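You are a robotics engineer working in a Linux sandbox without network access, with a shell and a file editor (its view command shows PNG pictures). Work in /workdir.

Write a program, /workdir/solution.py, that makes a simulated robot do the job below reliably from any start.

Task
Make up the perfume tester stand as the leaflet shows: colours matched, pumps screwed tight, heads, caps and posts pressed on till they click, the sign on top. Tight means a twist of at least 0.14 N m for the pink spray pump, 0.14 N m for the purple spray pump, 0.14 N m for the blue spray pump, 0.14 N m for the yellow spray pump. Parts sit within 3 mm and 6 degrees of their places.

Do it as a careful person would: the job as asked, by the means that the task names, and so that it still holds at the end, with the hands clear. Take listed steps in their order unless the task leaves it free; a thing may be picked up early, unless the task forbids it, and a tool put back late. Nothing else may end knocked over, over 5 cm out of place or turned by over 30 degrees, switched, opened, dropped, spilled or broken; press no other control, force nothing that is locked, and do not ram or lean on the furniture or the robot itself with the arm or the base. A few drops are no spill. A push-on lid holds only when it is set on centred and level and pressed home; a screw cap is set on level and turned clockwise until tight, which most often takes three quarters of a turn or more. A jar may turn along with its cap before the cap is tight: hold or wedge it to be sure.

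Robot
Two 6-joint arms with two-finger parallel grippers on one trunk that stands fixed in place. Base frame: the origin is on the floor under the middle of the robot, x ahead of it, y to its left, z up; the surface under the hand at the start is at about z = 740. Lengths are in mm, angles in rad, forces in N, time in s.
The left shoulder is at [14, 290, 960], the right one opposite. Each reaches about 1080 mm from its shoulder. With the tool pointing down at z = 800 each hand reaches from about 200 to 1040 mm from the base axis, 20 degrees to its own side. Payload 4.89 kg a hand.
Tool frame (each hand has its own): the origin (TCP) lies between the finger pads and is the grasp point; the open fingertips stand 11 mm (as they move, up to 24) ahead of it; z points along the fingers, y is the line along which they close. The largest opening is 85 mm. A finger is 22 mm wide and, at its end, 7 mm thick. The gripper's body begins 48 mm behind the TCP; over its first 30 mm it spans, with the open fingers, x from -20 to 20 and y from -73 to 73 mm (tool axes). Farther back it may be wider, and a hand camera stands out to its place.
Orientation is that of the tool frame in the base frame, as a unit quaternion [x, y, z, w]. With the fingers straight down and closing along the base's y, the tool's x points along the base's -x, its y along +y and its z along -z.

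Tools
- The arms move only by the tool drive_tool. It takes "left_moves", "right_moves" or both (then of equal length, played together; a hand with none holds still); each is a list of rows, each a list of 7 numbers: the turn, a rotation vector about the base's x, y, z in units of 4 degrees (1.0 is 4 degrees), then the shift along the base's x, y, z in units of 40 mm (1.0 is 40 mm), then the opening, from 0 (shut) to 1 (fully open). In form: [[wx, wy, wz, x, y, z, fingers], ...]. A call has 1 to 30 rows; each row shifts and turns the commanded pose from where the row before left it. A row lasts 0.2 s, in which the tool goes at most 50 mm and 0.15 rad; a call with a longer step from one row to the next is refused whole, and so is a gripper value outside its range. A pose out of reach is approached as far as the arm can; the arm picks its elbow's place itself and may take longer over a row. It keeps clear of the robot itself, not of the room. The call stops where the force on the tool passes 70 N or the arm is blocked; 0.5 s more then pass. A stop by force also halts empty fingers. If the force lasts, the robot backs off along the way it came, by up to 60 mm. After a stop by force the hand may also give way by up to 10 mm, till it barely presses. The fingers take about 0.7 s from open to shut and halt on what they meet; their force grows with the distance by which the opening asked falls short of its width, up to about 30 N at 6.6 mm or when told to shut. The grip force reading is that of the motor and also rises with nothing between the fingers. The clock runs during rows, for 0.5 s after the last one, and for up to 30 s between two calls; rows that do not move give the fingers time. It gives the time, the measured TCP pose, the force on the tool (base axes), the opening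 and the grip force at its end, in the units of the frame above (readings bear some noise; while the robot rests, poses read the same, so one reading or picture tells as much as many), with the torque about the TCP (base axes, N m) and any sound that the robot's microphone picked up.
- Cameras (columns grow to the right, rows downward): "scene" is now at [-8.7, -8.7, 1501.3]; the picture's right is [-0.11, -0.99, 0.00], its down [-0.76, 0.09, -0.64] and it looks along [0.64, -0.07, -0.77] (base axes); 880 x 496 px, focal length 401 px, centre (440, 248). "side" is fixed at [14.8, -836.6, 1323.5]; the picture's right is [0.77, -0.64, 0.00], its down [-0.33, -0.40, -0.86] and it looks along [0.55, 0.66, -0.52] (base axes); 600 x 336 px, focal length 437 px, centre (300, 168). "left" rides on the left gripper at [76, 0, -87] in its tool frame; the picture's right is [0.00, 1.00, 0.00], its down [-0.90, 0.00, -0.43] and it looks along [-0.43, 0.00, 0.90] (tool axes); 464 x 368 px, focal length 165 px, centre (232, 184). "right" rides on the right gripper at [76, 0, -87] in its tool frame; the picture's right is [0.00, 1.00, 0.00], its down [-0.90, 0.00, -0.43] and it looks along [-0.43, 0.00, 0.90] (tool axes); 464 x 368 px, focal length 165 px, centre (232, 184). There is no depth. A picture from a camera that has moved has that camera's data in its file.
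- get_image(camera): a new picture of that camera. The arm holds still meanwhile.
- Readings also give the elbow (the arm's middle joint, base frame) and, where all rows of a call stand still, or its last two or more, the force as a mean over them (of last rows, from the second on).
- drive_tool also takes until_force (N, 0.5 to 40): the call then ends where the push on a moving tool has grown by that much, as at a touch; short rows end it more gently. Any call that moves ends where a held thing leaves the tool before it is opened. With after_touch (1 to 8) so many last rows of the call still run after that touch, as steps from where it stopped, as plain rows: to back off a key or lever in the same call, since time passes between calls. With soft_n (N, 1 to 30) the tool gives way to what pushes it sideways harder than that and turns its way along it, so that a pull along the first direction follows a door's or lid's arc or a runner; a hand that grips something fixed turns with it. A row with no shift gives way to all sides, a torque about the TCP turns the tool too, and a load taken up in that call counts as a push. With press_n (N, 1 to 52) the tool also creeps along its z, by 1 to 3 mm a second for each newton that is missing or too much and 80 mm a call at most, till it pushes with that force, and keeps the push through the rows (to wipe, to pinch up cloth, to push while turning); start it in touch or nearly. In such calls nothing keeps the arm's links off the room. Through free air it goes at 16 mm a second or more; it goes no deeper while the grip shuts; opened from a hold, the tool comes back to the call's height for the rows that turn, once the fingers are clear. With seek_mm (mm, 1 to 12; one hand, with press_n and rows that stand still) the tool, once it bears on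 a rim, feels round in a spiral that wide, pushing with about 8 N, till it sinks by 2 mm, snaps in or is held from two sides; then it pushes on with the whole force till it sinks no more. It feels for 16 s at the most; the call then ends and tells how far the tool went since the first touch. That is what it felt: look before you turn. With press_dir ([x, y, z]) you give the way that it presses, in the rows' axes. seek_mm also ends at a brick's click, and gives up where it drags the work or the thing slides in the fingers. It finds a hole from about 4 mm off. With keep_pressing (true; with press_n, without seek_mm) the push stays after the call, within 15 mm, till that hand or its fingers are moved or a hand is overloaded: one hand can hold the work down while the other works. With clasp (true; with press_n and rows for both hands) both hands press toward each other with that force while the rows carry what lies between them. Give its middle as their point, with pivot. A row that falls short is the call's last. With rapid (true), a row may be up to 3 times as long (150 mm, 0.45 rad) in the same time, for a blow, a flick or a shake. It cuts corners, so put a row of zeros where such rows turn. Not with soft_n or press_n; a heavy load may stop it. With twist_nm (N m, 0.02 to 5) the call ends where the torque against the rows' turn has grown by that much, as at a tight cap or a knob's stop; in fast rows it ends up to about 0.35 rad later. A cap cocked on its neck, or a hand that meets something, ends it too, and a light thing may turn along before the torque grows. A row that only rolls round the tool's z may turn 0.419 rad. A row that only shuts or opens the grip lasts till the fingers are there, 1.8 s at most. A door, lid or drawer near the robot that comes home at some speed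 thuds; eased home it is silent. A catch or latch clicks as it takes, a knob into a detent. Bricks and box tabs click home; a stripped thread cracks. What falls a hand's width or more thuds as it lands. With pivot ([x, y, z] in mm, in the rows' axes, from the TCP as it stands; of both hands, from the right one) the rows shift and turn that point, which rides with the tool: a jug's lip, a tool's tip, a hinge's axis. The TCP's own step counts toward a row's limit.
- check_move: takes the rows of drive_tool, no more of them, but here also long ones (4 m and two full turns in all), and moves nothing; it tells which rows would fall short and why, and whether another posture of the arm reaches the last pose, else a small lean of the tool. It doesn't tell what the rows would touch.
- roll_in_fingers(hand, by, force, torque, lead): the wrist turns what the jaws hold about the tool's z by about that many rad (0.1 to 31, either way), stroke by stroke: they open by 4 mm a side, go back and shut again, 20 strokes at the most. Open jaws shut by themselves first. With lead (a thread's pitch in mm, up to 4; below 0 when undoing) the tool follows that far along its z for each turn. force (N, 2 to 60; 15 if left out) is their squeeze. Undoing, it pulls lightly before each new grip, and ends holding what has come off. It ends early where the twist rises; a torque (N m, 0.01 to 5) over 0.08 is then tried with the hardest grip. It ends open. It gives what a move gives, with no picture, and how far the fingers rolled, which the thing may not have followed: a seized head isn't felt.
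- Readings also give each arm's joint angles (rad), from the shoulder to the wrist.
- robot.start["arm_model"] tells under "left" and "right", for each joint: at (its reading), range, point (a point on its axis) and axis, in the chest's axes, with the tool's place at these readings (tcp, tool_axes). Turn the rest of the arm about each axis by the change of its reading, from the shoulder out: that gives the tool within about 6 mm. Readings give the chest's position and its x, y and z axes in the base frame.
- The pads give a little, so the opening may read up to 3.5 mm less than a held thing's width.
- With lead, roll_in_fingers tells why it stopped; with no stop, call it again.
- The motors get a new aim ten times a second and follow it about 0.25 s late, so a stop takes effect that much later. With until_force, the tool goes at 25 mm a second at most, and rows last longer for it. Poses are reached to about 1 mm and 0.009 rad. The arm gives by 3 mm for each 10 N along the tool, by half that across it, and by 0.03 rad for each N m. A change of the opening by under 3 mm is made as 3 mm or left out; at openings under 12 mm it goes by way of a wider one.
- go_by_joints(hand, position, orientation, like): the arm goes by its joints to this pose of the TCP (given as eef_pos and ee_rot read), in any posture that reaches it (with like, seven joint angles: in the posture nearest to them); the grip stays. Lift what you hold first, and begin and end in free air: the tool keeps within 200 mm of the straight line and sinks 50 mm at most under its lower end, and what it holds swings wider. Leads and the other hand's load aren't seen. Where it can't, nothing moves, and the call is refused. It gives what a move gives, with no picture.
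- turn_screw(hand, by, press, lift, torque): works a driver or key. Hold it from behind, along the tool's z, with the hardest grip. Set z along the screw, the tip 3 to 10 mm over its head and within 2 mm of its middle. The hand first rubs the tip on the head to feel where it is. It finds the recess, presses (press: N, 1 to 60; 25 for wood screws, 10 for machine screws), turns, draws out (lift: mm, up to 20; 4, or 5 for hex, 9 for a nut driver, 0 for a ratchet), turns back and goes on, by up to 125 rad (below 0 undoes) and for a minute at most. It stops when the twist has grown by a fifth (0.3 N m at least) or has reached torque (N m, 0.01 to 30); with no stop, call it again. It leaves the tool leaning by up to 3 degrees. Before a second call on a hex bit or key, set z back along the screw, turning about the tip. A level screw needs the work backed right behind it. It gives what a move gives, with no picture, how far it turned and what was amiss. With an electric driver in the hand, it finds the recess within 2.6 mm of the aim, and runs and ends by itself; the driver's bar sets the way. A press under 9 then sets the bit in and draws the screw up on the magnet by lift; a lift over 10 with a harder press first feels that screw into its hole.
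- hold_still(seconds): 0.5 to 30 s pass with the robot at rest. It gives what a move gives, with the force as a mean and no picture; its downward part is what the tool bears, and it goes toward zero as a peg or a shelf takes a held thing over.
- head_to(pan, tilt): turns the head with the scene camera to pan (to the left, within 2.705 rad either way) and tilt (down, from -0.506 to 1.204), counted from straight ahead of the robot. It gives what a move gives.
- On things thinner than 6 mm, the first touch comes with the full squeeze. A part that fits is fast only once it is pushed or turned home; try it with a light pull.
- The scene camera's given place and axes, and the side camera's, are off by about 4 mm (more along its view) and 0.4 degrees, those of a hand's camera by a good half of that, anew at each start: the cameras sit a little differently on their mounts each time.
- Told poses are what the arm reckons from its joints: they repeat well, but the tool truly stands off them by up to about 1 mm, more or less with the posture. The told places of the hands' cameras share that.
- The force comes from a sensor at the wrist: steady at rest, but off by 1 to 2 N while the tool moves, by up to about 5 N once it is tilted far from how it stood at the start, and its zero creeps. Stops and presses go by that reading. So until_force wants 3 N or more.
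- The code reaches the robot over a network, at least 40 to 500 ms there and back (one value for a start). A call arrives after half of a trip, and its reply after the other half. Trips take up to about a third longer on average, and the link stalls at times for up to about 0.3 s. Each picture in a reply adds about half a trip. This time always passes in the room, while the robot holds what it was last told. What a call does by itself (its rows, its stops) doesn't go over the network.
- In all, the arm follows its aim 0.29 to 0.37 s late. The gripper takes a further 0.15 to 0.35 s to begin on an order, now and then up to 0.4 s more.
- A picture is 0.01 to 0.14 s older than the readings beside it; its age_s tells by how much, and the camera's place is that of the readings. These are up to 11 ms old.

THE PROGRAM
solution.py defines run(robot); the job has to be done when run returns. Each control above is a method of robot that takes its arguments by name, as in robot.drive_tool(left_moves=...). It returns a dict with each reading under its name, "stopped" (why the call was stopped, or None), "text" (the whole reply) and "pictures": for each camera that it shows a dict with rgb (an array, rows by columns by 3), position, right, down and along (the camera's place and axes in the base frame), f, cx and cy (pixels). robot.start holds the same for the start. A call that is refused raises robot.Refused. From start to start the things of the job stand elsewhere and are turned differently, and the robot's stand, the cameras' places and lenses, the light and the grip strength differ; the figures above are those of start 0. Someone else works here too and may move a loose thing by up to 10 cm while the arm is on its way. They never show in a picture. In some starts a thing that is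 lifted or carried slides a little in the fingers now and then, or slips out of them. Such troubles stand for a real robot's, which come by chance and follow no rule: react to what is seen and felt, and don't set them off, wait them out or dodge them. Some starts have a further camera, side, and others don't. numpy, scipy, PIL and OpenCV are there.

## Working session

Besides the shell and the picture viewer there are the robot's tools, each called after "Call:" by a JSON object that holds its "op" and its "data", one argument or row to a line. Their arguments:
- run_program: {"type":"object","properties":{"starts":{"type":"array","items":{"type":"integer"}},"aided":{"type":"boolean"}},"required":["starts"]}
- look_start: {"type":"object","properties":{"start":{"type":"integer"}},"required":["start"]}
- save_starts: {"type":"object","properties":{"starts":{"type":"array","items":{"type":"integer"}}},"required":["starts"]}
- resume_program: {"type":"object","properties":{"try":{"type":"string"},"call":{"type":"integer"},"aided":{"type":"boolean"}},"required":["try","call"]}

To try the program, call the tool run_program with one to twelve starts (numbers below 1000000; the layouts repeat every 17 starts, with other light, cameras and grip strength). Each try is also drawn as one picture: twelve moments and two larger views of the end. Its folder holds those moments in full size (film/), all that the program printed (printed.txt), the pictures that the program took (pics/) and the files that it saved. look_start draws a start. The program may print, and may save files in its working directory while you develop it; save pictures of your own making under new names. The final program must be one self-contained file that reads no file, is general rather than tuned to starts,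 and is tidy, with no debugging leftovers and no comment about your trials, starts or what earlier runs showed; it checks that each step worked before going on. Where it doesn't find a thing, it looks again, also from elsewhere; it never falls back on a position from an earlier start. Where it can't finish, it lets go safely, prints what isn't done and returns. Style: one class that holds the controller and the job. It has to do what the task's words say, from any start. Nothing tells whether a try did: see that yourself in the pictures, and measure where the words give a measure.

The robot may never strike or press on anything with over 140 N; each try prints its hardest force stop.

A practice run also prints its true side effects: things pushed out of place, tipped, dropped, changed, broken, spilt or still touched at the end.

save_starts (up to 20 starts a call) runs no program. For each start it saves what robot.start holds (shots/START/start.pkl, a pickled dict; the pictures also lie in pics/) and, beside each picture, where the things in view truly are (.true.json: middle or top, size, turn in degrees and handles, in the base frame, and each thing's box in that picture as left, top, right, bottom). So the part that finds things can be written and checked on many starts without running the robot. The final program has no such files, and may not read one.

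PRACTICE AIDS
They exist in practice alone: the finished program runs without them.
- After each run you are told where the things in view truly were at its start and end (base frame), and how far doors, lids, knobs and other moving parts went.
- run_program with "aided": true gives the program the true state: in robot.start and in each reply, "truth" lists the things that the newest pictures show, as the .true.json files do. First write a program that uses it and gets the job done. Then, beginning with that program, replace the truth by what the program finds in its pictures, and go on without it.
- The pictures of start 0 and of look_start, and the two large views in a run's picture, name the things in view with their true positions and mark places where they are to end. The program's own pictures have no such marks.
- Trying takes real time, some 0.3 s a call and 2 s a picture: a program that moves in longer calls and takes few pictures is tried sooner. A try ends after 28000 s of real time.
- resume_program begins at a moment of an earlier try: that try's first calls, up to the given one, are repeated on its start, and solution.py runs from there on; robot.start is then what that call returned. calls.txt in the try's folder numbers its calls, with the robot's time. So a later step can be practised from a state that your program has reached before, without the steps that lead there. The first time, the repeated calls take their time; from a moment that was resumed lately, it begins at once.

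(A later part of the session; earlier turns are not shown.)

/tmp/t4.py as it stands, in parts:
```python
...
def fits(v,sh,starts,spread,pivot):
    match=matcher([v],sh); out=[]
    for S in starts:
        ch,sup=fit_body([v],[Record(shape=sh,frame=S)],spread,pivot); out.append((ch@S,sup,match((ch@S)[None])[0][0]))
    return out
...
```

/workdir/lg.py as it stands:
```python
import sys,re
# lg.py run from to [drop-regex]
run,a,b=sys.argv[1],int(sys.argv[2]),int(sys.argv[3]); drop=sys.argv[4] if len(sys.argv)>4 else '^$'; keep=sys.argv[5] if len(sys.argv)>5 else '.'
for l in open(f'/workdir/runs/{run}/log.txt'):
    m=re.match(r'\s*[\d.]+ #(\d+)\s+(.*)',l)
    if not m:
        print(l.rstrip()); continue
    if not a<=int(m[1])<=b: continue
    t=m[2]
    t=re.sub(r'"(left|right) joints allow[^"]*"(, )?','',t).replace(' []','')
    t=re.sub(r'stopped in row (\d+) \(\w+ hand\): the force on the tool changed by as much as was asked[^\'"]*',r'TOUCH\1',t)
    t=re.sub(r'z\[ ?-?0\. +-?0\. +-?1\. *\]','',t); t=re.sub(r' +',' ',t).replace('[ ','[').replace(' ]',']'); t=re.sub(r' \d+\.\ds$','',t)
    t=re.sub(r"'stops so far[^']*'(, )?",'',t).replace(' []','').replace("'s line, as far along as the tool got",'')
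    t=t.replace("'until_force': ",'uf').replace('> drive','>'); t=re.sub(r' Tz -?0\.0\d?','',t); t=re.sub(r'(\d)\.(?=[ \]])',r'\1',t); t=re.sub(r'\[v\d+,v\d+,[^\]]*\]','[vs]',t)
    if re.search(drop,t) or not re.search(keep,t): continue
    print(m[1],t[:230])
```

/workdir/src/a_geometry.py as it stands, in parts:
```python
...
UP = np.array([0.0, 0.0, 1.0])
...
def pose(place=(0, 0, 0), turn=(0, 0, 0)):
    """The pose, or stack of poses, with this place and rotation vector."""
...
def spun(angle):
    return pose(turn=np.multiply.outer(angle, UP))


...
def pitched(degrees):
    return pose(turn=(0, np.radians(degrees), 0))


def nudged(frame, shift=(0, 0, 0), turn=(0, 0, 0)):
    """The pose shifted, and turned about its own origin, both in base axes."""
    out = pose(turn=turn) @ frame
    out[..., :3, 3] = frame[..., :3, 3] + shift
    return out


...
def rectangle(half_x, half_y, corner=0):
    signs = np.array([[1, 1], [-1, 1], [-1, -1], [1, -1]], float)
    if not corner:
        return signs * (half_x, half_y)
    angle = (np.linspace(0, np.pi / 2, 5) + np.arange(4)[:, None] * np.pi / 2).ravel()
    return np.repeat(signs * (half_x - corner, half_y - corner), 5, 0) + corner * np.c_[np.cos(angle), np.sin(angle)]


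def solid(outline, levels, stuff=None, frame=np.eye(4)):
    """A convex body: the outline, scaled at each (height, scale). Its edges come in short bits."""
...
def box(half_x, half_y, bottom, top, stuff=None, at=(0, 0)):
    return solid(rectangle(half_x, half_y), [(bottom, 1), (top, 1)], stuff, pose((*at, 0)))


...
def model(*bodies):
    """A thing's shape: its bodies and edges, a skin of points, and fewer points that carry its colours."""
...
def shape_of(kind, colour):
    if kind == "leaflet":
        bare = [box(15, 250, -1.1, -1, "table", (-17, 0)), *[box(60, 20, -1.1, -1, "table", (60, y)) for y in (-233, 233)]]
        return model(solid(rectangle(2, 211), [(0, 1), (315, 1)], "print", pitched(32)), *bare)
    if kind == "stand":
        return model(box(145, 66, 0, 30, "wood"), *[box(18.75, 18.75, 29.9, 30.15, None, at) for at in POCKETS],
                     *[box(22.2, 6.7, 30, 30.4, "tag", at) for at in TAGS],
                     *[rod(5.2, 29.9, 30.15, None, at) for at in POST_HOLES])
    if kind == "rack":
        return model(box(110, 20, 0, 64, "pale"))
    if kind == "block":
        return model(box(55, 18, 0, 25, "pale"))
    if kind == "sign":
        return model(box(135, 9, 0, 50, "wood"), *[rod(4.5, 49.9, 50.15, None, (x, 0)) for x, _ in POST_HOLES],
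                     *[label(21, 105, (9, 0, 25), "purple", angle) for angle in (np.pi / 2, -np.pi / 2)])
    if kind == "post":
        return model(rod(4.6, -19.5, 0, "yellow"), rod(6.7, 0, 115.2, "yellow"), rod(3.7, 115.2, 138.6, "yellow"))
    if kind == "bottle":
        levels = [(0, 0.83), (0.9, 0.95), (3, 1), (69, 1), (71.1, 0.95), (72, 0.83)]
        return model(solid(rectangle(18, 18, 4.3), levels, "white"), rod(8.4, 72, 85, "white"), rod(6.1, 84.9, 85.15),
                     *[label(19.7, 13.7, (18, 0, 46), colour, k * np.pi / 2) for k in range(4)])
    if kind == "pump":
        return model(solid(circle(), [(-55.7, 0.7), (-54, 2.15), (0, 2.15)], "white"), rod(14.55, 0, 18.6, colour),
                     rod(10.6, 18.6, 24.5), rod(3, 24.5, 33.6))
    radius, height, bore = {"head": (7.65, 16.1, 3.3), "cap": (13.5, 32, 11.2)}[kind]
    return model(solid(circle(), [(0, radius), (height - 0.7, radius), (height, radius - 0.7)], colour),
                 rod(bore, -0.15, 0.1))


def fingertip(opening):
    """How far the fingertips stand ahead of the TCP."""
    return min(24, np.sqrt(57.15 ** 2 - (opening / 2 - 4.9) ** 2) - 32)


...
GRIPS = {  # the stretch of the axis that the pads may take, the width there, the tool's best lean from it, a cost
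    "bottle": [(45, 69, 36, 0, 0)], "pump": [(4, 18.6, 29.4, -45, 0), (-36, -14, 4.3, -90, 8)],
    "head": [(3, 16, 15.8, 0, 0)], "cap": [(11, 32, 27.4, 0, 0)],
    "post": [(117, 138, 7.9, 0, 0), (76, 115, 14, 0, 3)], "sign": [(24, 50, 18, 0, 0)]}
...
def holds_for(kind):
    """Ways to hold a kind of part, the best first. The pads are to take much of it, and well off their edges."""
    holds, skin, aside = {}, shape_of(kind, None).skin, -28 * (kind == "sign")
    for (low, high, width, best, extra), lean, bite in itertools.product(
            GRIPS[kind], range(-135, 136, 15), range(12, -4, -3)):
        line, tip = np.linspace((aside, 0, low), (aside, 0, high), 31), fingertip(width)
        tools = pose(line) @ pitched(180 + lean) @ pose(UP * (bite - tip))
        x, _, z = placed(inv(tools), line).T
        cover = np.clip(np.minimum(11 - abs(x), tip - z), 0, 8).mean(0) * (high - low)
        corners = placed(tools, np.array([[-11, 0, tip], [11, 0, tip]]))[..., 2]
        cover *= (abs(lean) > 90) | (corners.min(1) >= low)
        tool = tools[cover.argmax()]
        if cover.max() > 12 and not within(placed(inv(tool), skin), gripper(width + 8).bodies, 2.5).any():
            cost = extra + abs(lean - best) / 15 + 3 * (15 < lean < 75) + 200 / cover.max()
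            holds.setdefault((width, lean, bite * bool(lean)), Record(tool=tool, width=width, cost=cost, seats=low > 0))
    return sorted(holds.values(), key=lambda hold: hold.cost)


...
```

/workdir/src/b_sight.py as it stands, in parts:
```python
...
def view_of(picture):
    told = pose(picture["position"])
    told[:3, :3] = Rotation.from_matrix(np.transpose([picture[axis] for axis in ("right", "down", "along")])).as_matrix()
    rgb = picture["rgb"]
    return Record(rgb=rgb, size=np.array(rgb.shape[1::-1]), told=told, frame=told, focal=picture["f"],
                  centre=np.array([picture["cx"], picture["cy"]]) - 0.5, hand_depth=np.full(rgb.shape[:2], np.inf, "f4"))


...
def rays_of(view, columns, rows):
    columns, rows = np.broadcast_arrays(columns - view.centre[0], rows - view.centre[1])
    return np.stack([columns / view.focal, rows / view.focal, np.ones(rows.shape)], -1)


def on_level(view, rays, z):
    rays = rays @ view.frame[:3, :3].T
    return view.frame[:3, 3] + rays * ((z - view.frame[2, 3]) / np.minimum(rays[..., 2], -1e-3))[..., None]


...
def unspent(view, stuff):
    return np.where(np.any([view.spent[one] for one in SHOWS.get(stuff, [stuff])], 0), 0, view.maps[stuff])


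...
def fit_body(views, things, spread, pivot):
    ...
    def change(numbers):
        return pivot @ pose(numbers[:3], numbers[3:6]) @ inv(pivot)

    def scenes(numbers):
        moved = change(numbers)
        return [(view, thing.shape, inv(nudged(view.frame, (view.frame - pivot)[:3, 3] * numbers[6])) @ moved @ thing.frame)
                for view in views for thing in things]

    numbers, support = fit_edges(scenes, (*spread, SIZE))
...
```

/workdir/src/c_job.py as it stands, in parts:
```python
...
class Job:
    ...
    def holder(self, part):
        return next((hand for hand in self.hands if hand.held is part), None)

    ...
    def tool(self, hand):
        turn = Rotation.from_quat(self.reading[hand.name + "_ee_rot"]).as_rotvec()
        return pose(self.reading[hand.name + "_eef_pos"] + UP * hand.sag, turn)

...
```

```bash
cd /workdir; python lg.py 014_start2 498 525 'measure|below|sight_seat' | head -60; python lg.py 014_start8 578 640 'measure |below|sight_seat' | head -90
```

```text
498 look 140
498 best_fit purple pump [v140] sup 0.75 col 0.22 d[0 -0.02 -0.04] r[0.06 0.02 -0]
499 > l 2 {uf4} [625.3, -14.7, 925.0] F [4.1, -1.8, -0.1] Tz 0.19 w 28.3 44.6
500 > l 17 {uf4} [625.1, -14.7, 906.3] F [3.0, -1.5, -0.9] Tz 0.16 w 28.3 45.2 ["TOUCH7"]
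500 lower left [636.34 -14.66 820]y-0.0 -> 57.57
500 !! insert RuntimeError("it doesn't go in")
500 !! advance RuntimeError("it doesn't go in")
500 recover 
501 > l 3 [625.3, -14.7, 906.6] F [3.2, -1.8, -0.9] Tz 0.19 w 28.3 44.7
501 advance blue pump None
501 set_down left
502 > l 29 [531.2, 203.7, 831.3] F [3.0, -0.9, -0.4] Tz 0.13 w 28.3 45.0
503 look 141
503 best_fit purple pump [v141] sup 0.65 col 0.81 d[0 0.05 0.03] r[-0.01 -0.01 -0.05]
504 > l 2 {uf4} [531.3, 203.5, 821.7] F [3.3, -0.7, -1.0] Tz 0.14 w 28.3 45.3
505 > l 9 {uf4} [531.1, 204.5, 781.0] F [3.0, -1.3, -0.9] Tz 0.17 w 28.3 45.3
506 > l 10 {uf4} [530.9, 204.1, 770.5] F [3.3, -1.7, 0.0] Tz 0.19 w 28.3 44.6 ["TOUCH10"]
506 release left
507 > l 2 [530.8, 204.1, 770.5] F [2.5, -1.5, -0.5] Tz 0.17 w 37.2 0.2
508 > l 5 [507.3, 199.1, 808.3] F [3.5, -0.5, -1.6] Tz 0.11 w 37.2 0.0
508 advance blue pump plan(blue pump left RELAY cost=21.4 w=4.3 lean=-90 at=[694.97 331.05 774.88]z[0.2 0.16 -0.97]y-51.2)
508 fetch plan(blue pump left RELAY cost=21.4 w=4.3 lean=-90 at=[694.97 331.05 774.88]z[0.2 0.16 -0.97]y-51.2)
509 > l 20 [675.6, 313.9, 871.7] F [2.1, -0.5, -0.3] w 12.0 0.0
510 look 142
510 best_fit blue pump [v142] sup 0.81 col 0.82 d[-0.18 0.01 0] r[-0 -0 1.69]
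510 sight blue pump left -> True
511 > l 2 {uf5} [676.7, 315.7, 861.8] F [2.2, -0.7, -0.1] Tz 0.11 w 12.0 0.0
512 > l 13 {uf5} [688.9, 324.9, 804.3] F [2.4, -0.6, 0.1] Tz 0.1 w 12.0 0.1
513 look 143
513 best_fit blue pump [v143] sup 0.77 col 0.79 d[0.6 -0.17 0] r[-0 -0 -0.28]
513 sight blue pump left -> True
514 > l 3 {uf5} [690.3, 325.9, 799.3] F [2.5, -0.4, -1.1] w 12.0 0.1
515 > l 6 {uf5} [694.0, 329.1, 779.8] F [1.9, -0.1, -0.5] w 12.0 0.0
516 > l 4 {uf5} [695.2, 330.9, 774.7] F [1.3, -0.6, -0.5] w 12.0 0.0
517 > l 2 [695.3, 330.9, 774.7] F [1.6, -0.6, 0.1] w 0.0 34.6
517 lose blue pump
517 !! fetch RuntimeError('the fingers missed it')
517 !! advance RuntimeError('the fingers missed it')
517 recover 
517 release left
518 > l 2 [695.3, 330.9, 774.7] F [1.5, -0.4, -0.1] w 10.0 0.0
519 > l 4 [685.9, 322.6, 817.9] F [2.3, -1.2, -0.8] Tz 0.1 w 10.0 0.1
519 advance blue pump None
519 locate blue pump
520 > l 17 [778.5, 378.2, 960.3] F [0.7, -0.6, -0.9] w 10.0 0.1
521 look 144
522 > l 15 [651.4, 378.0, 960.4] F [1.5, -0.6, -0.5] w 10.0 0.0
523 look 145
524 > l 15 [651.4, 250.7, 960.4] F [1.4, 0.1, -0.3] w 10.0 0.0
525 look 146
578 > r 3 [629.5, 70.5, 875.6] F [-2.1, -2.0, 12.5] w 27.3 37.2
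579 > r 3 [629.7, 70.8, 875.4] F [-2.8, -2.8, 18.2] w 27.3 36.9
580 > r 3 [629.7, 70.6, 874.3] F [-4.1, -3.5, 22.2] w 27.3 36.5 ['heard: snap']
581 > r 1 [628.7, 70.4, 874.5] F [0.0, -1.2, 1.4] w 27.3 36.9
581 push right 2.07 32 -> True
581 release right
582 > r 2 [628.7, 70.5, 874.5] F [-0.5, -0.4, 0.7] w 36.3 0.0
583 > r 4 [629.4, 70.1, 919.2] F [-0.4, -0.7, 0.0] w 36.3 0.2
584 look 132
584 best_fit purple cap [v132] sup 0.82 col 0.26 d[-0.43 0.15 1.07] r[-0 -0 -0.01]
584 inspect purple cap h 1.07
584 advance the post plan(the post left cost=2.5 w=7.9 lean=-0 at=[761.4 410.43 909.5]y112.6)
584 fetch plan(the post left cost=2.5 w=7.9 lean=-0 at=[761.4 410.43 909.5]y112.6)
584 park right
585 > r 21 [330.2, -598.8, 1079.9] F [-0.7, -0.2, 0.2] w 36.3 0.0
586 > l 14 [761.4, 410.9, 1009.7] F [-0.2, -0.2, -0.4] w 15.5 0.0
587 look 133
587 best_fit the post [v133] sup 0.83 col 0.12 d[-1.83 -0.41 -0] r[0 0 -0.06]
587 sight the post left -> True
588 > l 3 {uf5} [759.6, 410.9, 1000.5] F [0.0, -0.2, 0.3] w 15.5 0.0
589 > l 14 {uf5} [759.7, 410.9, 940.4] F [0.4, -0.4, 0.2] w 15.5 0.0
590 look 134
590 best_fit the post [v134] sup 0.86 col 0.38 d[0.61 -0.54 -0] r[0 0 -0.08]
590 sight the post left -> True
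591 > l 3 {uf5} [760.6, 409.8, 934.6] F [0.2, -0.3, 0.5] w 15.5 0.0
592 > l 5 {uf5} [760.2, 409.7, 915.4] F [0.3, -0.2, -0.2] w 15.5 0.0
593 > l 4 {uf5} [760.1, 409.6, 909.3] F [0.0, -0.2, 0.4] w 15.5 0.1
594 > l 2 [760.1, 409.6, 909.3] F [0.1, -0.1, 0.4] w 8.0 36.6
595 look 135
595 best_fit the post [v135] sup 0.68 col 0.09 d[1.44 0.61 -0.09] r[0.16 -0.24 -0]
596 > l 3 [760.2, 409.6, 939.2] F [-0.4, 0.0, -0.1] w 0.0 29.2 ['stopped in row 3 (left hand): the held thing left the tool; the commanded pose is now the measured one']
596 !! fetch RuntimeError('stopped in row 3 (left hand): the held thing left the tool; the commanded pose is now the measured one')
596 !! advance RuntimeError('stopped in row 3 (left hand): the held thing left the tool; the commanded pose is now the measured one')
596 recover 
597 > l 3 [760.1, 409.6, 939.5] F [0.2, -0.3, 0.1] w 0.0 29.8
597 lose the post
597 release left
598 > l 2 [760.1, 409.6, 939.5] F [0.0, -0.1, 0.1] w 10.1 0.0
599 > l 4 [760.4, 409.7, 983.9] F [0.1, -0.7, -0.2] w 10.1 0.1
599 advance the post None
599 locate the post
600 > l 30 [815.1, 464.3, 980.2] F [-0.2, -0.5, -0.1] w 10.1 0.1
601 > l 6 [822.8, 472.1, 960.1] F [0.2, 0.2, 0.3] w 10.1 0.1
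602 > l 2 [824.9, 473.8, 960.4] F [0.4, -0.1, 0.1] w 10.1 0.0
603 look 136
604 > l 15 [697.5, 473.9, 960.8] F [0.0, -0.1, 0.6] w 10.1 0.0
605 look 137
606 > l 15 [697.6, 346.5, 960.3] F [0.0, 0.3, 0.5] w 10.1 0.2
607 look 138
608 > l 15 [824.6, 346.5, 959.4] F [-0.4, 0.1, 0.5] w 10.1 0.1
609 look 139
609 best_fit the post [vs] sup 0.13 col -0.72 d[-0.21 0.17 0.18] r[-0 -0 -0]
609 on_seat the post [vs] -> False
609 search the post [vs] inf -> [[757.82 408.52 765.5]y84.1,0.54]
610 > l 30 [821.8, 450.9, 951.4] F [0.3, -0.9, 0.3] w 10.1 0.1
611 > l 8 [821.0, 472.5, 949.6] F [0.0, -0.7, -0.5] w 10.1 0.0
612 look 140
613 > l 15 [693.9, 472.9, 949.8] F [0.6, -0.5, 0.1] w 10.1 0.0
614 look 141
615 > l 15 [693.8, 345.4, 949.6] F [0.5, 0.1, 0.2] w 10.1 0.0
616 look 142
617 > l 15 [821.3, 345.4, 949.5] F [0.4, -0.2, 0.3] w 10.1 0.0
618 look 143
618 best_fit the post [vs] sup 0.79 col 0.42 d[1.44 0.67 0] r[-0 -0 0.85]
618 examine the post -> True d[1.44 0.67 0] r[-0 -0 0.85] [759.26 409.19 765.5]y85.0
618 advance the post plan(the post left cost=2.6 w=7.9 lean=-0 at=[759.94 348.9 909.5]y-55.0)
618 fetch plan(the post left cost=2.6 w=7.9 lean=-0 at=[759.94 348.9 909.5]y-55.0)
619 > l 28 [758.3, 350.3, 1009.7] F [0.2, -0.1, 0.1] w 16.0 0.1
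620 > l 2 [760.2, 349.0, 1009.7] F [-0.2, -0.2, 0.5] w 16.0 0.0
621 look 144
621 best_fit the post [v144] sup 0.75 col 0.14 d[-0.57 1.48 -0] r[-0 -0 -0.03]
621 sight the post left -> True
622 > l 3 {uf5} [759.3, 350.0, 999.2] F [0.5, -0.3, 1.3] w 16.0 0.1
623 > l 13 {uf5} [760.2, 350.3, 939.2] F [0.2, -0.2, 0.2] w 16.0 0.0
624 look 145
624 best_fit the post [v145] sup 0.78 col 0.37 d[0.41 -0.05 -0] r[-0 -0 -0.01]
624 sight the post left -> True
625 > l 2 {uf5} [760.0, 350.1, 934.6] F [0.1, -0.9, 0.3] w 16.0 0.0
626 > l 5 {uf5} [759.7, 350.1, 914.8] F [0.2, 0.6, 0.5] w 16.0 0.1
627 > l 4 {uf5} [759.8, 350.0, 909.3] F [0.4, 0.4, 0.8] w 16.0 0.0
628 > l 2 [759.9, 350.0, 909.3] F [0.6, 0.6, 0.6] w 8.0 37.0
629 look 146
629 best_fit the post [v146] sup 0.67 col 0.29 d[-0.58 -0 -0.15] r[-0.09 -0.01 0]
630 > l 3 [759.4, 350.1, 939.1] F [0.3, -0.1, -0.5] w 8.0 36.7
630 insert left [672.03 -95.72 770]y-130.1
631 > l 16 [671.5, -96.6, 966.3] F [0.1, -0.4, 0.0] w 8.0 36.7
632 look 147
632 best_fit the post [v147] sup 0.74 col -0.06 d[-0.18 0.08 -0.15] r[-0.03 0.04 -0]
633 > l 2 [669.5, -96.4, 955.9] F [0.3, -0.4, -0.1] w 8.0 36.9
634 look 148
```

```bash
cd /workdir; export OMP_NUM_THREADS=1; python - <<'E'
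import sys; sys.path[:0]=['/workdir/dev']
from chk import *
for n in (98,142,143,144,147,150):
    d=raw('014_start2',n); print(n,[t for t in d['truth'] if t['name']=='blue spray pump'], [F[:3,3] for k,c,F,kn,m in d['things'] if (k,c)==('pump','blue')])
E
python lg.py 014_start8 262 300 'measure |below|sight_seat|best_fit' | grep -v '> ' | head -50
```

```text
98 [{'name': 'blue spray pump', 'centre': [710.0, 324.0, 752.0], 'size': [29.0, 29.0, 90.0], 'yaw': -143.0, 'tilt': 85, 'foot_top_z': [730.0, 775.0]}] [array([714.35, 315.96, 754.25])]
142 [{'name': 'blue spray pump', 'centre': [710.0, 324.0, 752.0], 'size': [29.0, 29.0, 90.0], 'yaw': -143.0, 'tilt': 85, 'foot_top_z': [730.0, 775.0]}] [array([714.86, 314.96, 754.59])]
143 [{'name': 'blue spray pump', 'centre': [710.0, 324.0, 752.0], 'size': [29.0, 29.0, 90.0], 'yaw': -143.0, 'tilt': 85, 'foot_top_z': [730.0, 775.0]}] [array([714.68, 314.97, 754.59])]
144 [{'name': 'blue spray pump', 'centre': [713.0, 323.0, 754.0], 'size': [29.0, 29.0, 90.0], 'yaw': -148.0, 'tilt': 90, 'foot_top_z': [736.0, 772.0]}] [array([715.28, 314.8 , 754.59])]
147 [{'name': 'blue spray pump', 'centre': [713.0, 323.0, 754.0], 'size': [29.0, 29.0, 90.0], 'yaw': -148.0, 'tilt': 90, 'foot_top_z': [736.0, 772.0]}] [array([715.28, 314.8 , 754.59])]
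150 [{'name': 'blue spray pump', 'centre': [713.0, 323.0, 754.0], 'size': [29.0, 29.0, 90.0], 'yaw': -148.0, 'tilt': 90, 'foot_top_z': [736.0, 772.0]}] [array([715.61, 312.68, 754.59])]
262 look 75
264 look 76
266 !! insert RuntimeError("it doesn't go in")
266 !! advance RuntimeError("it doesn't go in")
266 recover 
267 advance purple pump None
267 set_down right
269 look 77
272 release right
274 advance purple pump plan(purple pump right cost=10.3 w=29.4 lean=-45 at=[523.08 -350.97 772.93]z[-0.42 -0.33 -0.84]y37.8)
274 fetch plan(purple pump right cost=10.3 w=29.4 lean=-45 at=[523.08 -350.97 772.93]z[-0.42 -0.33 -0.84]y37.8)
276 look 78
279 look 79
284 look 80
285 insert right [628.36 69.91 820]y-10.1
287 look 81
289 look 82
```

```bash
cd /workdir; export OMP_NUM_THREADS=1; python - <<'E'
import sys; sys.path[:0]=['/workdir/src']
from c_job import *
np.set_printoptions(precision=1,suppress=True)
for k in GRIPS:
    print(k,len(holds_for(k)))
    print('   ',' '.join(f"[{h.width} l{np.degrees(np.arctan2(-h.tool[0,2],-h.tool[2,2])):.0f} tip{(h.tool@pose(UP*fingertip(h.width)))[[0,2],3]} c{h.cost:.1f}]" for h in holds_for(k)[:40 if k=='pump' else 0]))
E
python lg.py 014_start8 289 345 'measure |below|sight_seat' | head -70
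```

```text
bottle 93
    
pump 139
    [29.4 l-45 tip[ 6.4 12.2] c3.5] [29.4 l-60 tip[ 7.8 13.6] c4.0] [29.4 l-45 tip[ 4.2 11.9] c4.7] [29.4 l-30 tip[4.5 9.8] c4.7] [29.4 l-75 tip[ 8.7 14.8] c4.9] [29.4 l-30 tip[3.  9.5] c5.0] [29.4 l-15 tip[3.1 7. ] c5.0] [29.4 l-15 tip[2.3 7. ] c5.1] [29.4 l-60 tip[ 5.2 13.7] c5.1] [29.4 l-15 tip[1.6 7. ] c5.2] [29.4 l-75 tip[11.6 15. ] c5.2] [29.4 l-15 tip[0.8 6.9] c5.2] [29.4 l-15 tip[0.  6.9] c5.3] [29.4 l-0 tip[0.  4.2] c5.4] [29.4 l-90 tip[12.  15.2] c5.4] [29.4 l-90 tip[ 9.  15.2] c5.4] [29.4 l-15 tip[-0.8  6.9] c5.5] [29.4 l-75 tip[ 5.8 15.1] c5.5] [29.4 l-30 tip[1.5 9.7] c5.8] [29.4 l-90 tip[ 6.  15.2] c6.0] [29.4 l-105 tip[11.6 14.4] c6.0] [29.4 l-105 tip[ 8.7 13.6] c6.0] [29.4 l-105 tip[ 5.8 12.9] c6.5] [29.4 l-120 tip[10.4 17.3] c6.9] [29.4 l-120 tip[ 7.8 15.8] c7.0] [29.4 l-30 tip[0.  9.8] c7.0] [29.4 l15 tip[-3.1  7. ] c7.0] [29.4 l15 tip[-2.3  7. ] c7.1] [29.4 l15 tip[-1.6  7. ] c7.2] [29.4 l15 tip[-0.8  6.9] c7.2] [29.4 l15 tip[0.  6.9] c7.3] [29.4 l-45 tip[ 2.1 12.1] c7.4] [29.4 l15 tip[0.8 6.9] c7.5] [29.4 l-120 tip[ 5.2 15.8] c7.5] [29.4 l-135 tip[ 8.5 19.8] c7.8] [29.4 l-135 tip[ 6.4 19.1] c8.0] [29.4 l-30 tip[-1.5  9.5] c8.1] [29.4 l-90 tip[ 3.  15.2] c8.2] [29.4 l-105 tip[ 2.9 14. ] c8.4] [29.4 l-135 tip[ 4.2 18.9] c8.4]
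head 73
    
cap 97
    
post 136
    
sign 37
    
289 look 82
289 best_fit purple pump [v82] sup 0.68 col 0.22 d[-0.02 -0.03 -0.06] r[0.06 0 0]
290 > r 2 {uf4} [616.0, 72.8, 923.3] F [1.1, 0.1, 0.5] w 28.3 36.2
291 > r 16 {uf4} [616.5, 72.8, 863.6] F [0.6, 0.1, 0.2] w 28.3 36.8
292 > r 9 {uf4} [616.5, 72.8, 862.6] F [0.6, 0.1, 1.5] w 28.3 37.1 ["TOUCH4"]
292 lower right [628.54 69.42 820]y-10.1 -> 14.88
293 > r 1 [616.5, 72.7, 867.8] F [0.8, 0.3, 0.1] w 28.3 37.1
294 > r 3 {uf4} [614.9, 73.1, 863.3] F [2.0, 0.1, -0.1] w 28.3 36.6
295 > r 9 {uf4} [614.9, 72.9, 860.5] F [0.9, 0.0, 1.4] w 28.3 36.2 ["TOUCH6"]
295 lower right [627.35 69.63 820]y-10.1 -> 12.80
296 > r 1 [615.0, 72.4, 868.0] F [0.7, 1.6, -0.8] w 28.3 37.0
297 > r 3 {uf4} [616.7, 71.7, 863.3] F [0.0, 0.8, -0.2] w 28.3 36.7
298 > r 9 {uf4} [616.2, 72.0, 860.6] F [0.8, 0.2, 1.2] w 28.3 37.2 ["TOUCH6"]
298 lower right [629.72 69.21 820]y-10.1 -> 12.88
299 > r 1 [616.3, 71.9, 867.7] F [0.6, 0.2, -0.7] w 28.3 37.1
300 > r 3 {uf4} [615.4, 71.6, 863.8] F [0.9, 1.8, 0.4] w 28.3 36.9
301 > r 9 {uf4} [615.3, 71.5, 860.5] F [0.4, 0.4, 1.4] w 28.3 36.8 ["TOUCH7"]
301 lower right [627.76 68.51 820]y-10.1 -> 12.81
302 > r 1 [615.3, 71.5, 867.3] F [0.5, 0.8, -0.8] w 28.3 36.8
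303 > r 3 {uf4} [615.4, 72.7, 863.7] F [1.1, 0.1, -0.4] w 28.3 36.3
304 > r 9 {uf4} [615.6, 73.5, 860.5] F [1.5, 0.3, 1.5] w 28.3 37.1 ["TOUCH7"]
304 lower right [628.13 70.55 820]y-10.1 -> 12.85
305 > r 1 [615.6, 73.5, 867.8] F [1.1, -0.3, -1.1] w 28.3 36.4
306 > r 3 {uf4} [616.4, 71.1, 864.0] F [0.1, 1.6, -0.4] w 28.3 36.7
307 > r 10 {uf4} [615.8, 71.4, 860.6] F [0.4, 0.2, 1.3] w 28.3 36.6 ["TOUCH6"]
307 lower right [628.94 68.29 820]y-10.1 -> 12.91
308 > r 1 [616.3, 71.6, 867.5] F [0.5, 0.3, -1.0] w 28.3 36.3
309 > r 3 {uf4} [616.9, 72.7, 863.9] F [0.6, 0.0, -0.7] w 28.3 36.9
310 > r 9 {uf4} [616.2, 72.6, 860.5] F [0.6, 0.4, 1.2] w 28.3 36.7 ["TOUCH6"]
310 lower right [629.31 70.34 820]y-10.1 -> 12.80
311 > r 1 [616.5, 72.7, 867.6] F [1.1, 0.0, -0.8] w 28.3 36.7
312 > r 3 {uf4} [614.6, 71.8, 863.8] F [1.8, 0.4, 0.0] w 28.3 37.1
313 > r 9 {uf4} [614.6, 71.8, 860.4] F [0.9, 0.3, 1.1] w 28.3 36.9 ["TOUCH6"]
313 lower right [626.58 68.72 820]y-10.1 -> 12.68
314 > r 1 [614.5, 71.9, 867.3] F [0.7, 0.1, -1.3] w 28.3 36.8
315 > r 3 {uf4} [614.6, 72.9, 863.8] F [1.1, -0.3, -0.2] w 28.3 36.7
316 > r 9 {uf4} [614.2, 72.9, 860.4] F [0.6, -0.1, 1.5] w 28.3 36.4 ["TOUCH6"]
316 lower right [626.95 70.76 820]y-10.1 -> 12.71
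317 > r 1 [614.4, 72.9, 867.1] F [1.0, 0.0, -0.9] w 28.3 36.4
318 > r 3 {uf4} [617.4, 71.4, 864.1] F [-0.4, 2.0, -0.3] w 28.3 36.8
319 > r 10 {uf4} [616.7, 71.8, 860.7] F [0.6, 0.3, 1.0] w 28.3 37.4 ["TOUCH6"]
319 lower right [630.13 68.08 820]y-10.1 -> 12.97
320 > r 1 [617.6, 71.1, 867.6] F [0.6, 1.8, -0.9] w 28.3 37.0
321 > r 3 {uf4} [617.6, 72.8, 863.6] F [0.7, 0.0, -0.4] w 28.3 36.9
322 > r 9 {uf4} [617.2, 72.4, 860.8] F [0.7, 0.4, 0.9] w 28.3 37.0 ["TOUCH7"]
322 lower right [630.49 70.13 820]y-10.1 -> 13.14
323 > r 1 [618.0, 72.3, 867.3] F [-0.6, -0.3, -1.3] w 28.3 36.9
324 > r 3 {uf4} [613.9, 73.0, 863.3] F [2.3, 0.3, -0.6] w 28.3 36.5
325 > r 9 {uf4} [613.9, 73.0, 860.3] F [1.0, 0.2, 1.2] w 28.3 36.8 ["TOUCH6"]
325 lower right [626.17 69.84 820]y-10.1 -> 12.60
326 > r 1 [613.9, 73.0, 867.1] F [1.3, 0.0, -0.9] w 28.3 36.3
327 > r 3 {uf4} [617.9, 72.0, 863.8] F [-1.1, 0.2, -0.2] w 28.3 36.5
328 > r 9 {uf4} [617.8, 72.2, 860.8] F [0.4, 0.1, 1.0] w 28.3 36.6 ["TOUCH7"]
328 lower right [630.9 69 820]y-10.1 -> 13.10
329 > r 1 [618.1, 72.2, 867.8] F [0.8, -0.1, -0.9] w 28.3 36.9
330 > r 3 {uf4} [615.8, 70.2, 863.8] F [2.6, 2.0, -0.7] w 28.3 37.3
331 > r 9 {uf4} [616.0, 70.5, 860.8] F [0.9, 0.9, 1.2] w 28.3 36.8 ["TOUCH5"]
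331 lower right [628.17 67.38 820]y-10.1 -> 13.07
332 > r 1 [615.8, 70.5, 867.6] F [1.4, 2.8, -1.2] w 28.3 37.2
333 > r 3 {uf4} [616.2, 73.5, 863.4] F [1.0, -2.1, -0.6] w 28.3 36.8
334 > r 9 {uf4} [616.2, 73.2, 860.7] F [1.3, -1.4, 0.8] w 28.3 36.8 ["TOUCH6"]
334 lower right [628.9 71.47 820]y-10.1 -> 12.99
335 > r 1 [616.3, 73.5, 867.5] F [0.3, -2.3, -1.6] w 28.3 36.5
336 > r 3 {uf4} [615.0, 71.0, 863.9] F [2.3, 0.6, -0.1] w 28.3 36.7
337 > r 9 {uf4} [614.6, 71.5, 860.3] F [1.6, 0.1, 1.5] w 28.3 36.6 ["TOUCH7"]
337 lower right [626.99 67.59 820]y-10.1 -> 12.60
338 > r 1 [614.6, 70.7, 867.4] F [1.2, 1.6, -1.2] w 28.3 37.3
339 > r 3 {uf4} [615.1, 73.6, 864.0] F [0.9, -2.7, -0.5] w 28.3 36.5
340 > r 10 {uf4} [614.8, 73.5, 860.3] F [0.7, -2.2, 0.1] w 28.3 37.1 ["TOUCH6"]
340 lower right [627.72 71.68 820]y-10.1 -> 12.56
```

```bash
cd /workdir; export OMP_NUM_THREADS=1; awk 'length>120 {print FILENAME": "FNR": "$0}' src/a_geometry.py src/b_sight.py src/c_job.py
```

```text
src/a_geometry.py: 129:     return solid(rectangle(half_height, half_width), [(0, 1), (0.2, 1)], stuff, spun(angle) @ pose(centre) @ pitched(90))
src/a_geometry.py: 176:         bare = [box(15, 250, -1.1, -1, "table", (-17, 0)), *[box(60, 20, -1.1, -1, "table", (60, y)) for y in (-233, 233)]]
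src/a_geometry.py: 217:              (14, [(half + 7, tip - 40), (half + 32, tip - 43), (half + 34, tip - 52), (70, knee), (70, knee - 12), (30, -92)]),
src/b_sight.py: 13:     told[:3, :3] = Rotation.from_matrix(np.transpose([picture[axis] for axis in ("right", "down", "along")])).as_matrix()
src/b_sight.py: 16:                   centre=np.array([picture["cx"], picture["cy"]]) - 0.5, hand_depth=np.full(rgb.shape[:2], np.inf, "f4"))
src/b_sight.py: 137:         rows, columns = np.nonzero(cv2.erode(np.uint8(unspent(view, stuff) > 30), np.ones((2, 2))) & np.isinf(view.hand_depth))
src/b_sight.py: 142:             guesses.append(nudged(frames, on_level(view, rays_of(view, columns[pick], rows[pick]), point[:, 2]) - point))
src/b_sight.py: 238:         return [(view, thing.shape, inv(nudged(view.frame, (view.frame - pivot)[:3, 3] * numbers[6])) @ moved @ thing.frame)
src/c_job.py: 70:         return [part] + [thing for thing in self.things if thing.mounted and part.colour and thing.colour == part.colour]
src/c_job.py: 320:             fits.append(Record(frame=change @ frame, support=support, colour=colour, merit=bonus + support + 0.3 * colour))
src/c_job.py: 767:         begun = [part for part in parts if self.holder(part)] + [part for part in parts if part.mounted or not part.known]
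```

```bash
cd /workdir; export OMP_NUM_THREADS=1 OPENBLAS_NUM_THREADS=1; python - <<'E'
def sub(f,a,b):
    s=open(f).read(); assert s.count(a)==1,(f,a); open(f,'w').write(s.replace(a,b))
A,B,C='src/a_geometry.py','src/b_sight.py','src/c_job.py'
sub(A,'''    return solid(rectangle(half_height, half_width), [(0, 1), (0.2, 1)], stuff, spun(angle) @ pose(centre) @ pitched(90))''',
'''    frame = spun(angle) @ pose(centre) @ pitched(90)
    return solid(rectangle(half_height, half_width), [(0, 1), (0.2, 1)], stuff, frame)''')
sub(A,'''        bare = [box(15, 250, -1.1, -1, "table", (-17, 0)), *[box(60, 20, -1.1, -1, "table", (60, y)) for y in (-233, 233)]]
        return model(solid(rectangle(2, 211), [(0, 1), (315, 1)], "print", pitched(32)), *bare)''',
'''        return model(solid(rectangle(2, 211), [(0, 1), (315, 1)], "print", pitched(32)),
                     box(15, 250, -1.1, -1, "table", (-17, 0)),
                     *[box(60, 20, -1.1, -1, "table", (60, y)) for y in (-233, 233)])''')
sub(A,'''(half + 34, tip - 52), (70, knee), (70, knee - 12), (30, -92)]),''','''(half + 34, tip - 52),
                   (70, knee), (70, knee - 12), (30, -92)]),''')
sub(A,'''        cover *= (abs(lean) > 90) | (corners.min(1) >= low)
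''','''        cover *= ((abs(lean) > 90) | (corners.min(1) >= low)) & (bite > 3 or low > 0)
''')
sub(B,'''    told = pose(picture["position"])
    told[:3, :3] = Rotation.from_matrix(np.transpose([picture[axis] for axis in ("right", "down", "along")])).as_matrix()
    rgb = picture["rgb"]
    return Record(rgb=rgb, size=np.array(rgb.shape[1::-1]), told=told, frame=told, focal=picture["f"],
                  centre=np.array([picture["cx"], picture["cy"]]) - 0.5, hand_depth=np.full(rgb.shape[:2], np.inf, "f4"))''',
'''    rgb, axes = picture["rgb"], np.transpose([picture[axis] for axis in ("right", "down", "along")])
    told = pose(picture["position"], Rotation.from_matrix(axes).as_rotvec())
    return Record(rgb=rgb, size=np.array(rgb.shape[1::-1]), told=told, frame=told, focal=picture["f"],
                  centre=np.array([picture["cx"], picture["cy"]]) - 0.5,
                  hand_depth=np.full(rgb.shape[:2], np.inf, "f4"))''')
sub(B,'''        rows, columns = np.nonzero(cv2.erode(np.uint8(unspent(view, stuff) > 30), np.ones((2, 2))) & np.isinf(view.hand_depth))
''','''        fitting = cv2.erode(np.uint8(unspent(view, stuff) > 30), np.ones((2, 2)))
        rows, columns = np.nonzero(fitting & np.isinf(view.hand_depth))
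''')
sub(B,'''            guesses.append(nudged(frames, on_level(view, rays_of(view, columns[pick], rows[pick]), point[:, 2]) - point))
''','''            seen_at = on_level(view, rays_of(view, columns[pick], rows[pick]), point[:, 2])
            guesses.append(nudged(frames, seen_at - point))
''')
sub(B,'''        moved = change(numbers)
        return [(view, thing.shape, inv(nudged(view.frame, (view.frame - pivot)[:3, 3] * numbers[6])) @ moved @ thing.frame)
                for view in views for thing in things]''','''        moved = change(numbers)
        cameras = [nudged(view.frame, (view.frame - pivot)[:3, 3] * numbers[6]) for view in views]
        return [(view, thing.shape, inv(camera) @ moved @ thing.frame)
                for view, camera in zip(views, cameras) for thing in things]''')
sub(C,'''        return [part] + [thing for thing in self.things if thing.mounted and part.colour and thing.colour == part.colour]''',
'''        return [part] + [one for one in self.things if one.mounted and part.colour and one.colour == part.colour]''')
sub(C,'''            fits.append(Record(frame=change @ frame, support=support, colour=colour, merit=bonus + support + 0.3 * colour))
''','''            merit = bonus + support + 0.3 * colour
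            fits.append(Record(frame=change @ frame, support=support, colour=colour, merit=merit))
''')
sub(C,'''        begun = [part for part in parts if self.holder(part)] + [part for part in parts if part.mounted or not part.known]
''','''        begun = list(filter(self.holder, parts)) + [part for part in parts if part.mounted or not part.known]
''')
E
python build.py; time python dev/mock.py 0 1 | tail -5
```

```text
0 9 ["it doesn't go in", 'it has slipped out', 'it sits too high', 'the fingers met something', "the stand isn't where it was"] The stand is made up.
real	1m14.740s
user	1m13.357s
sys	0m0.716s
```

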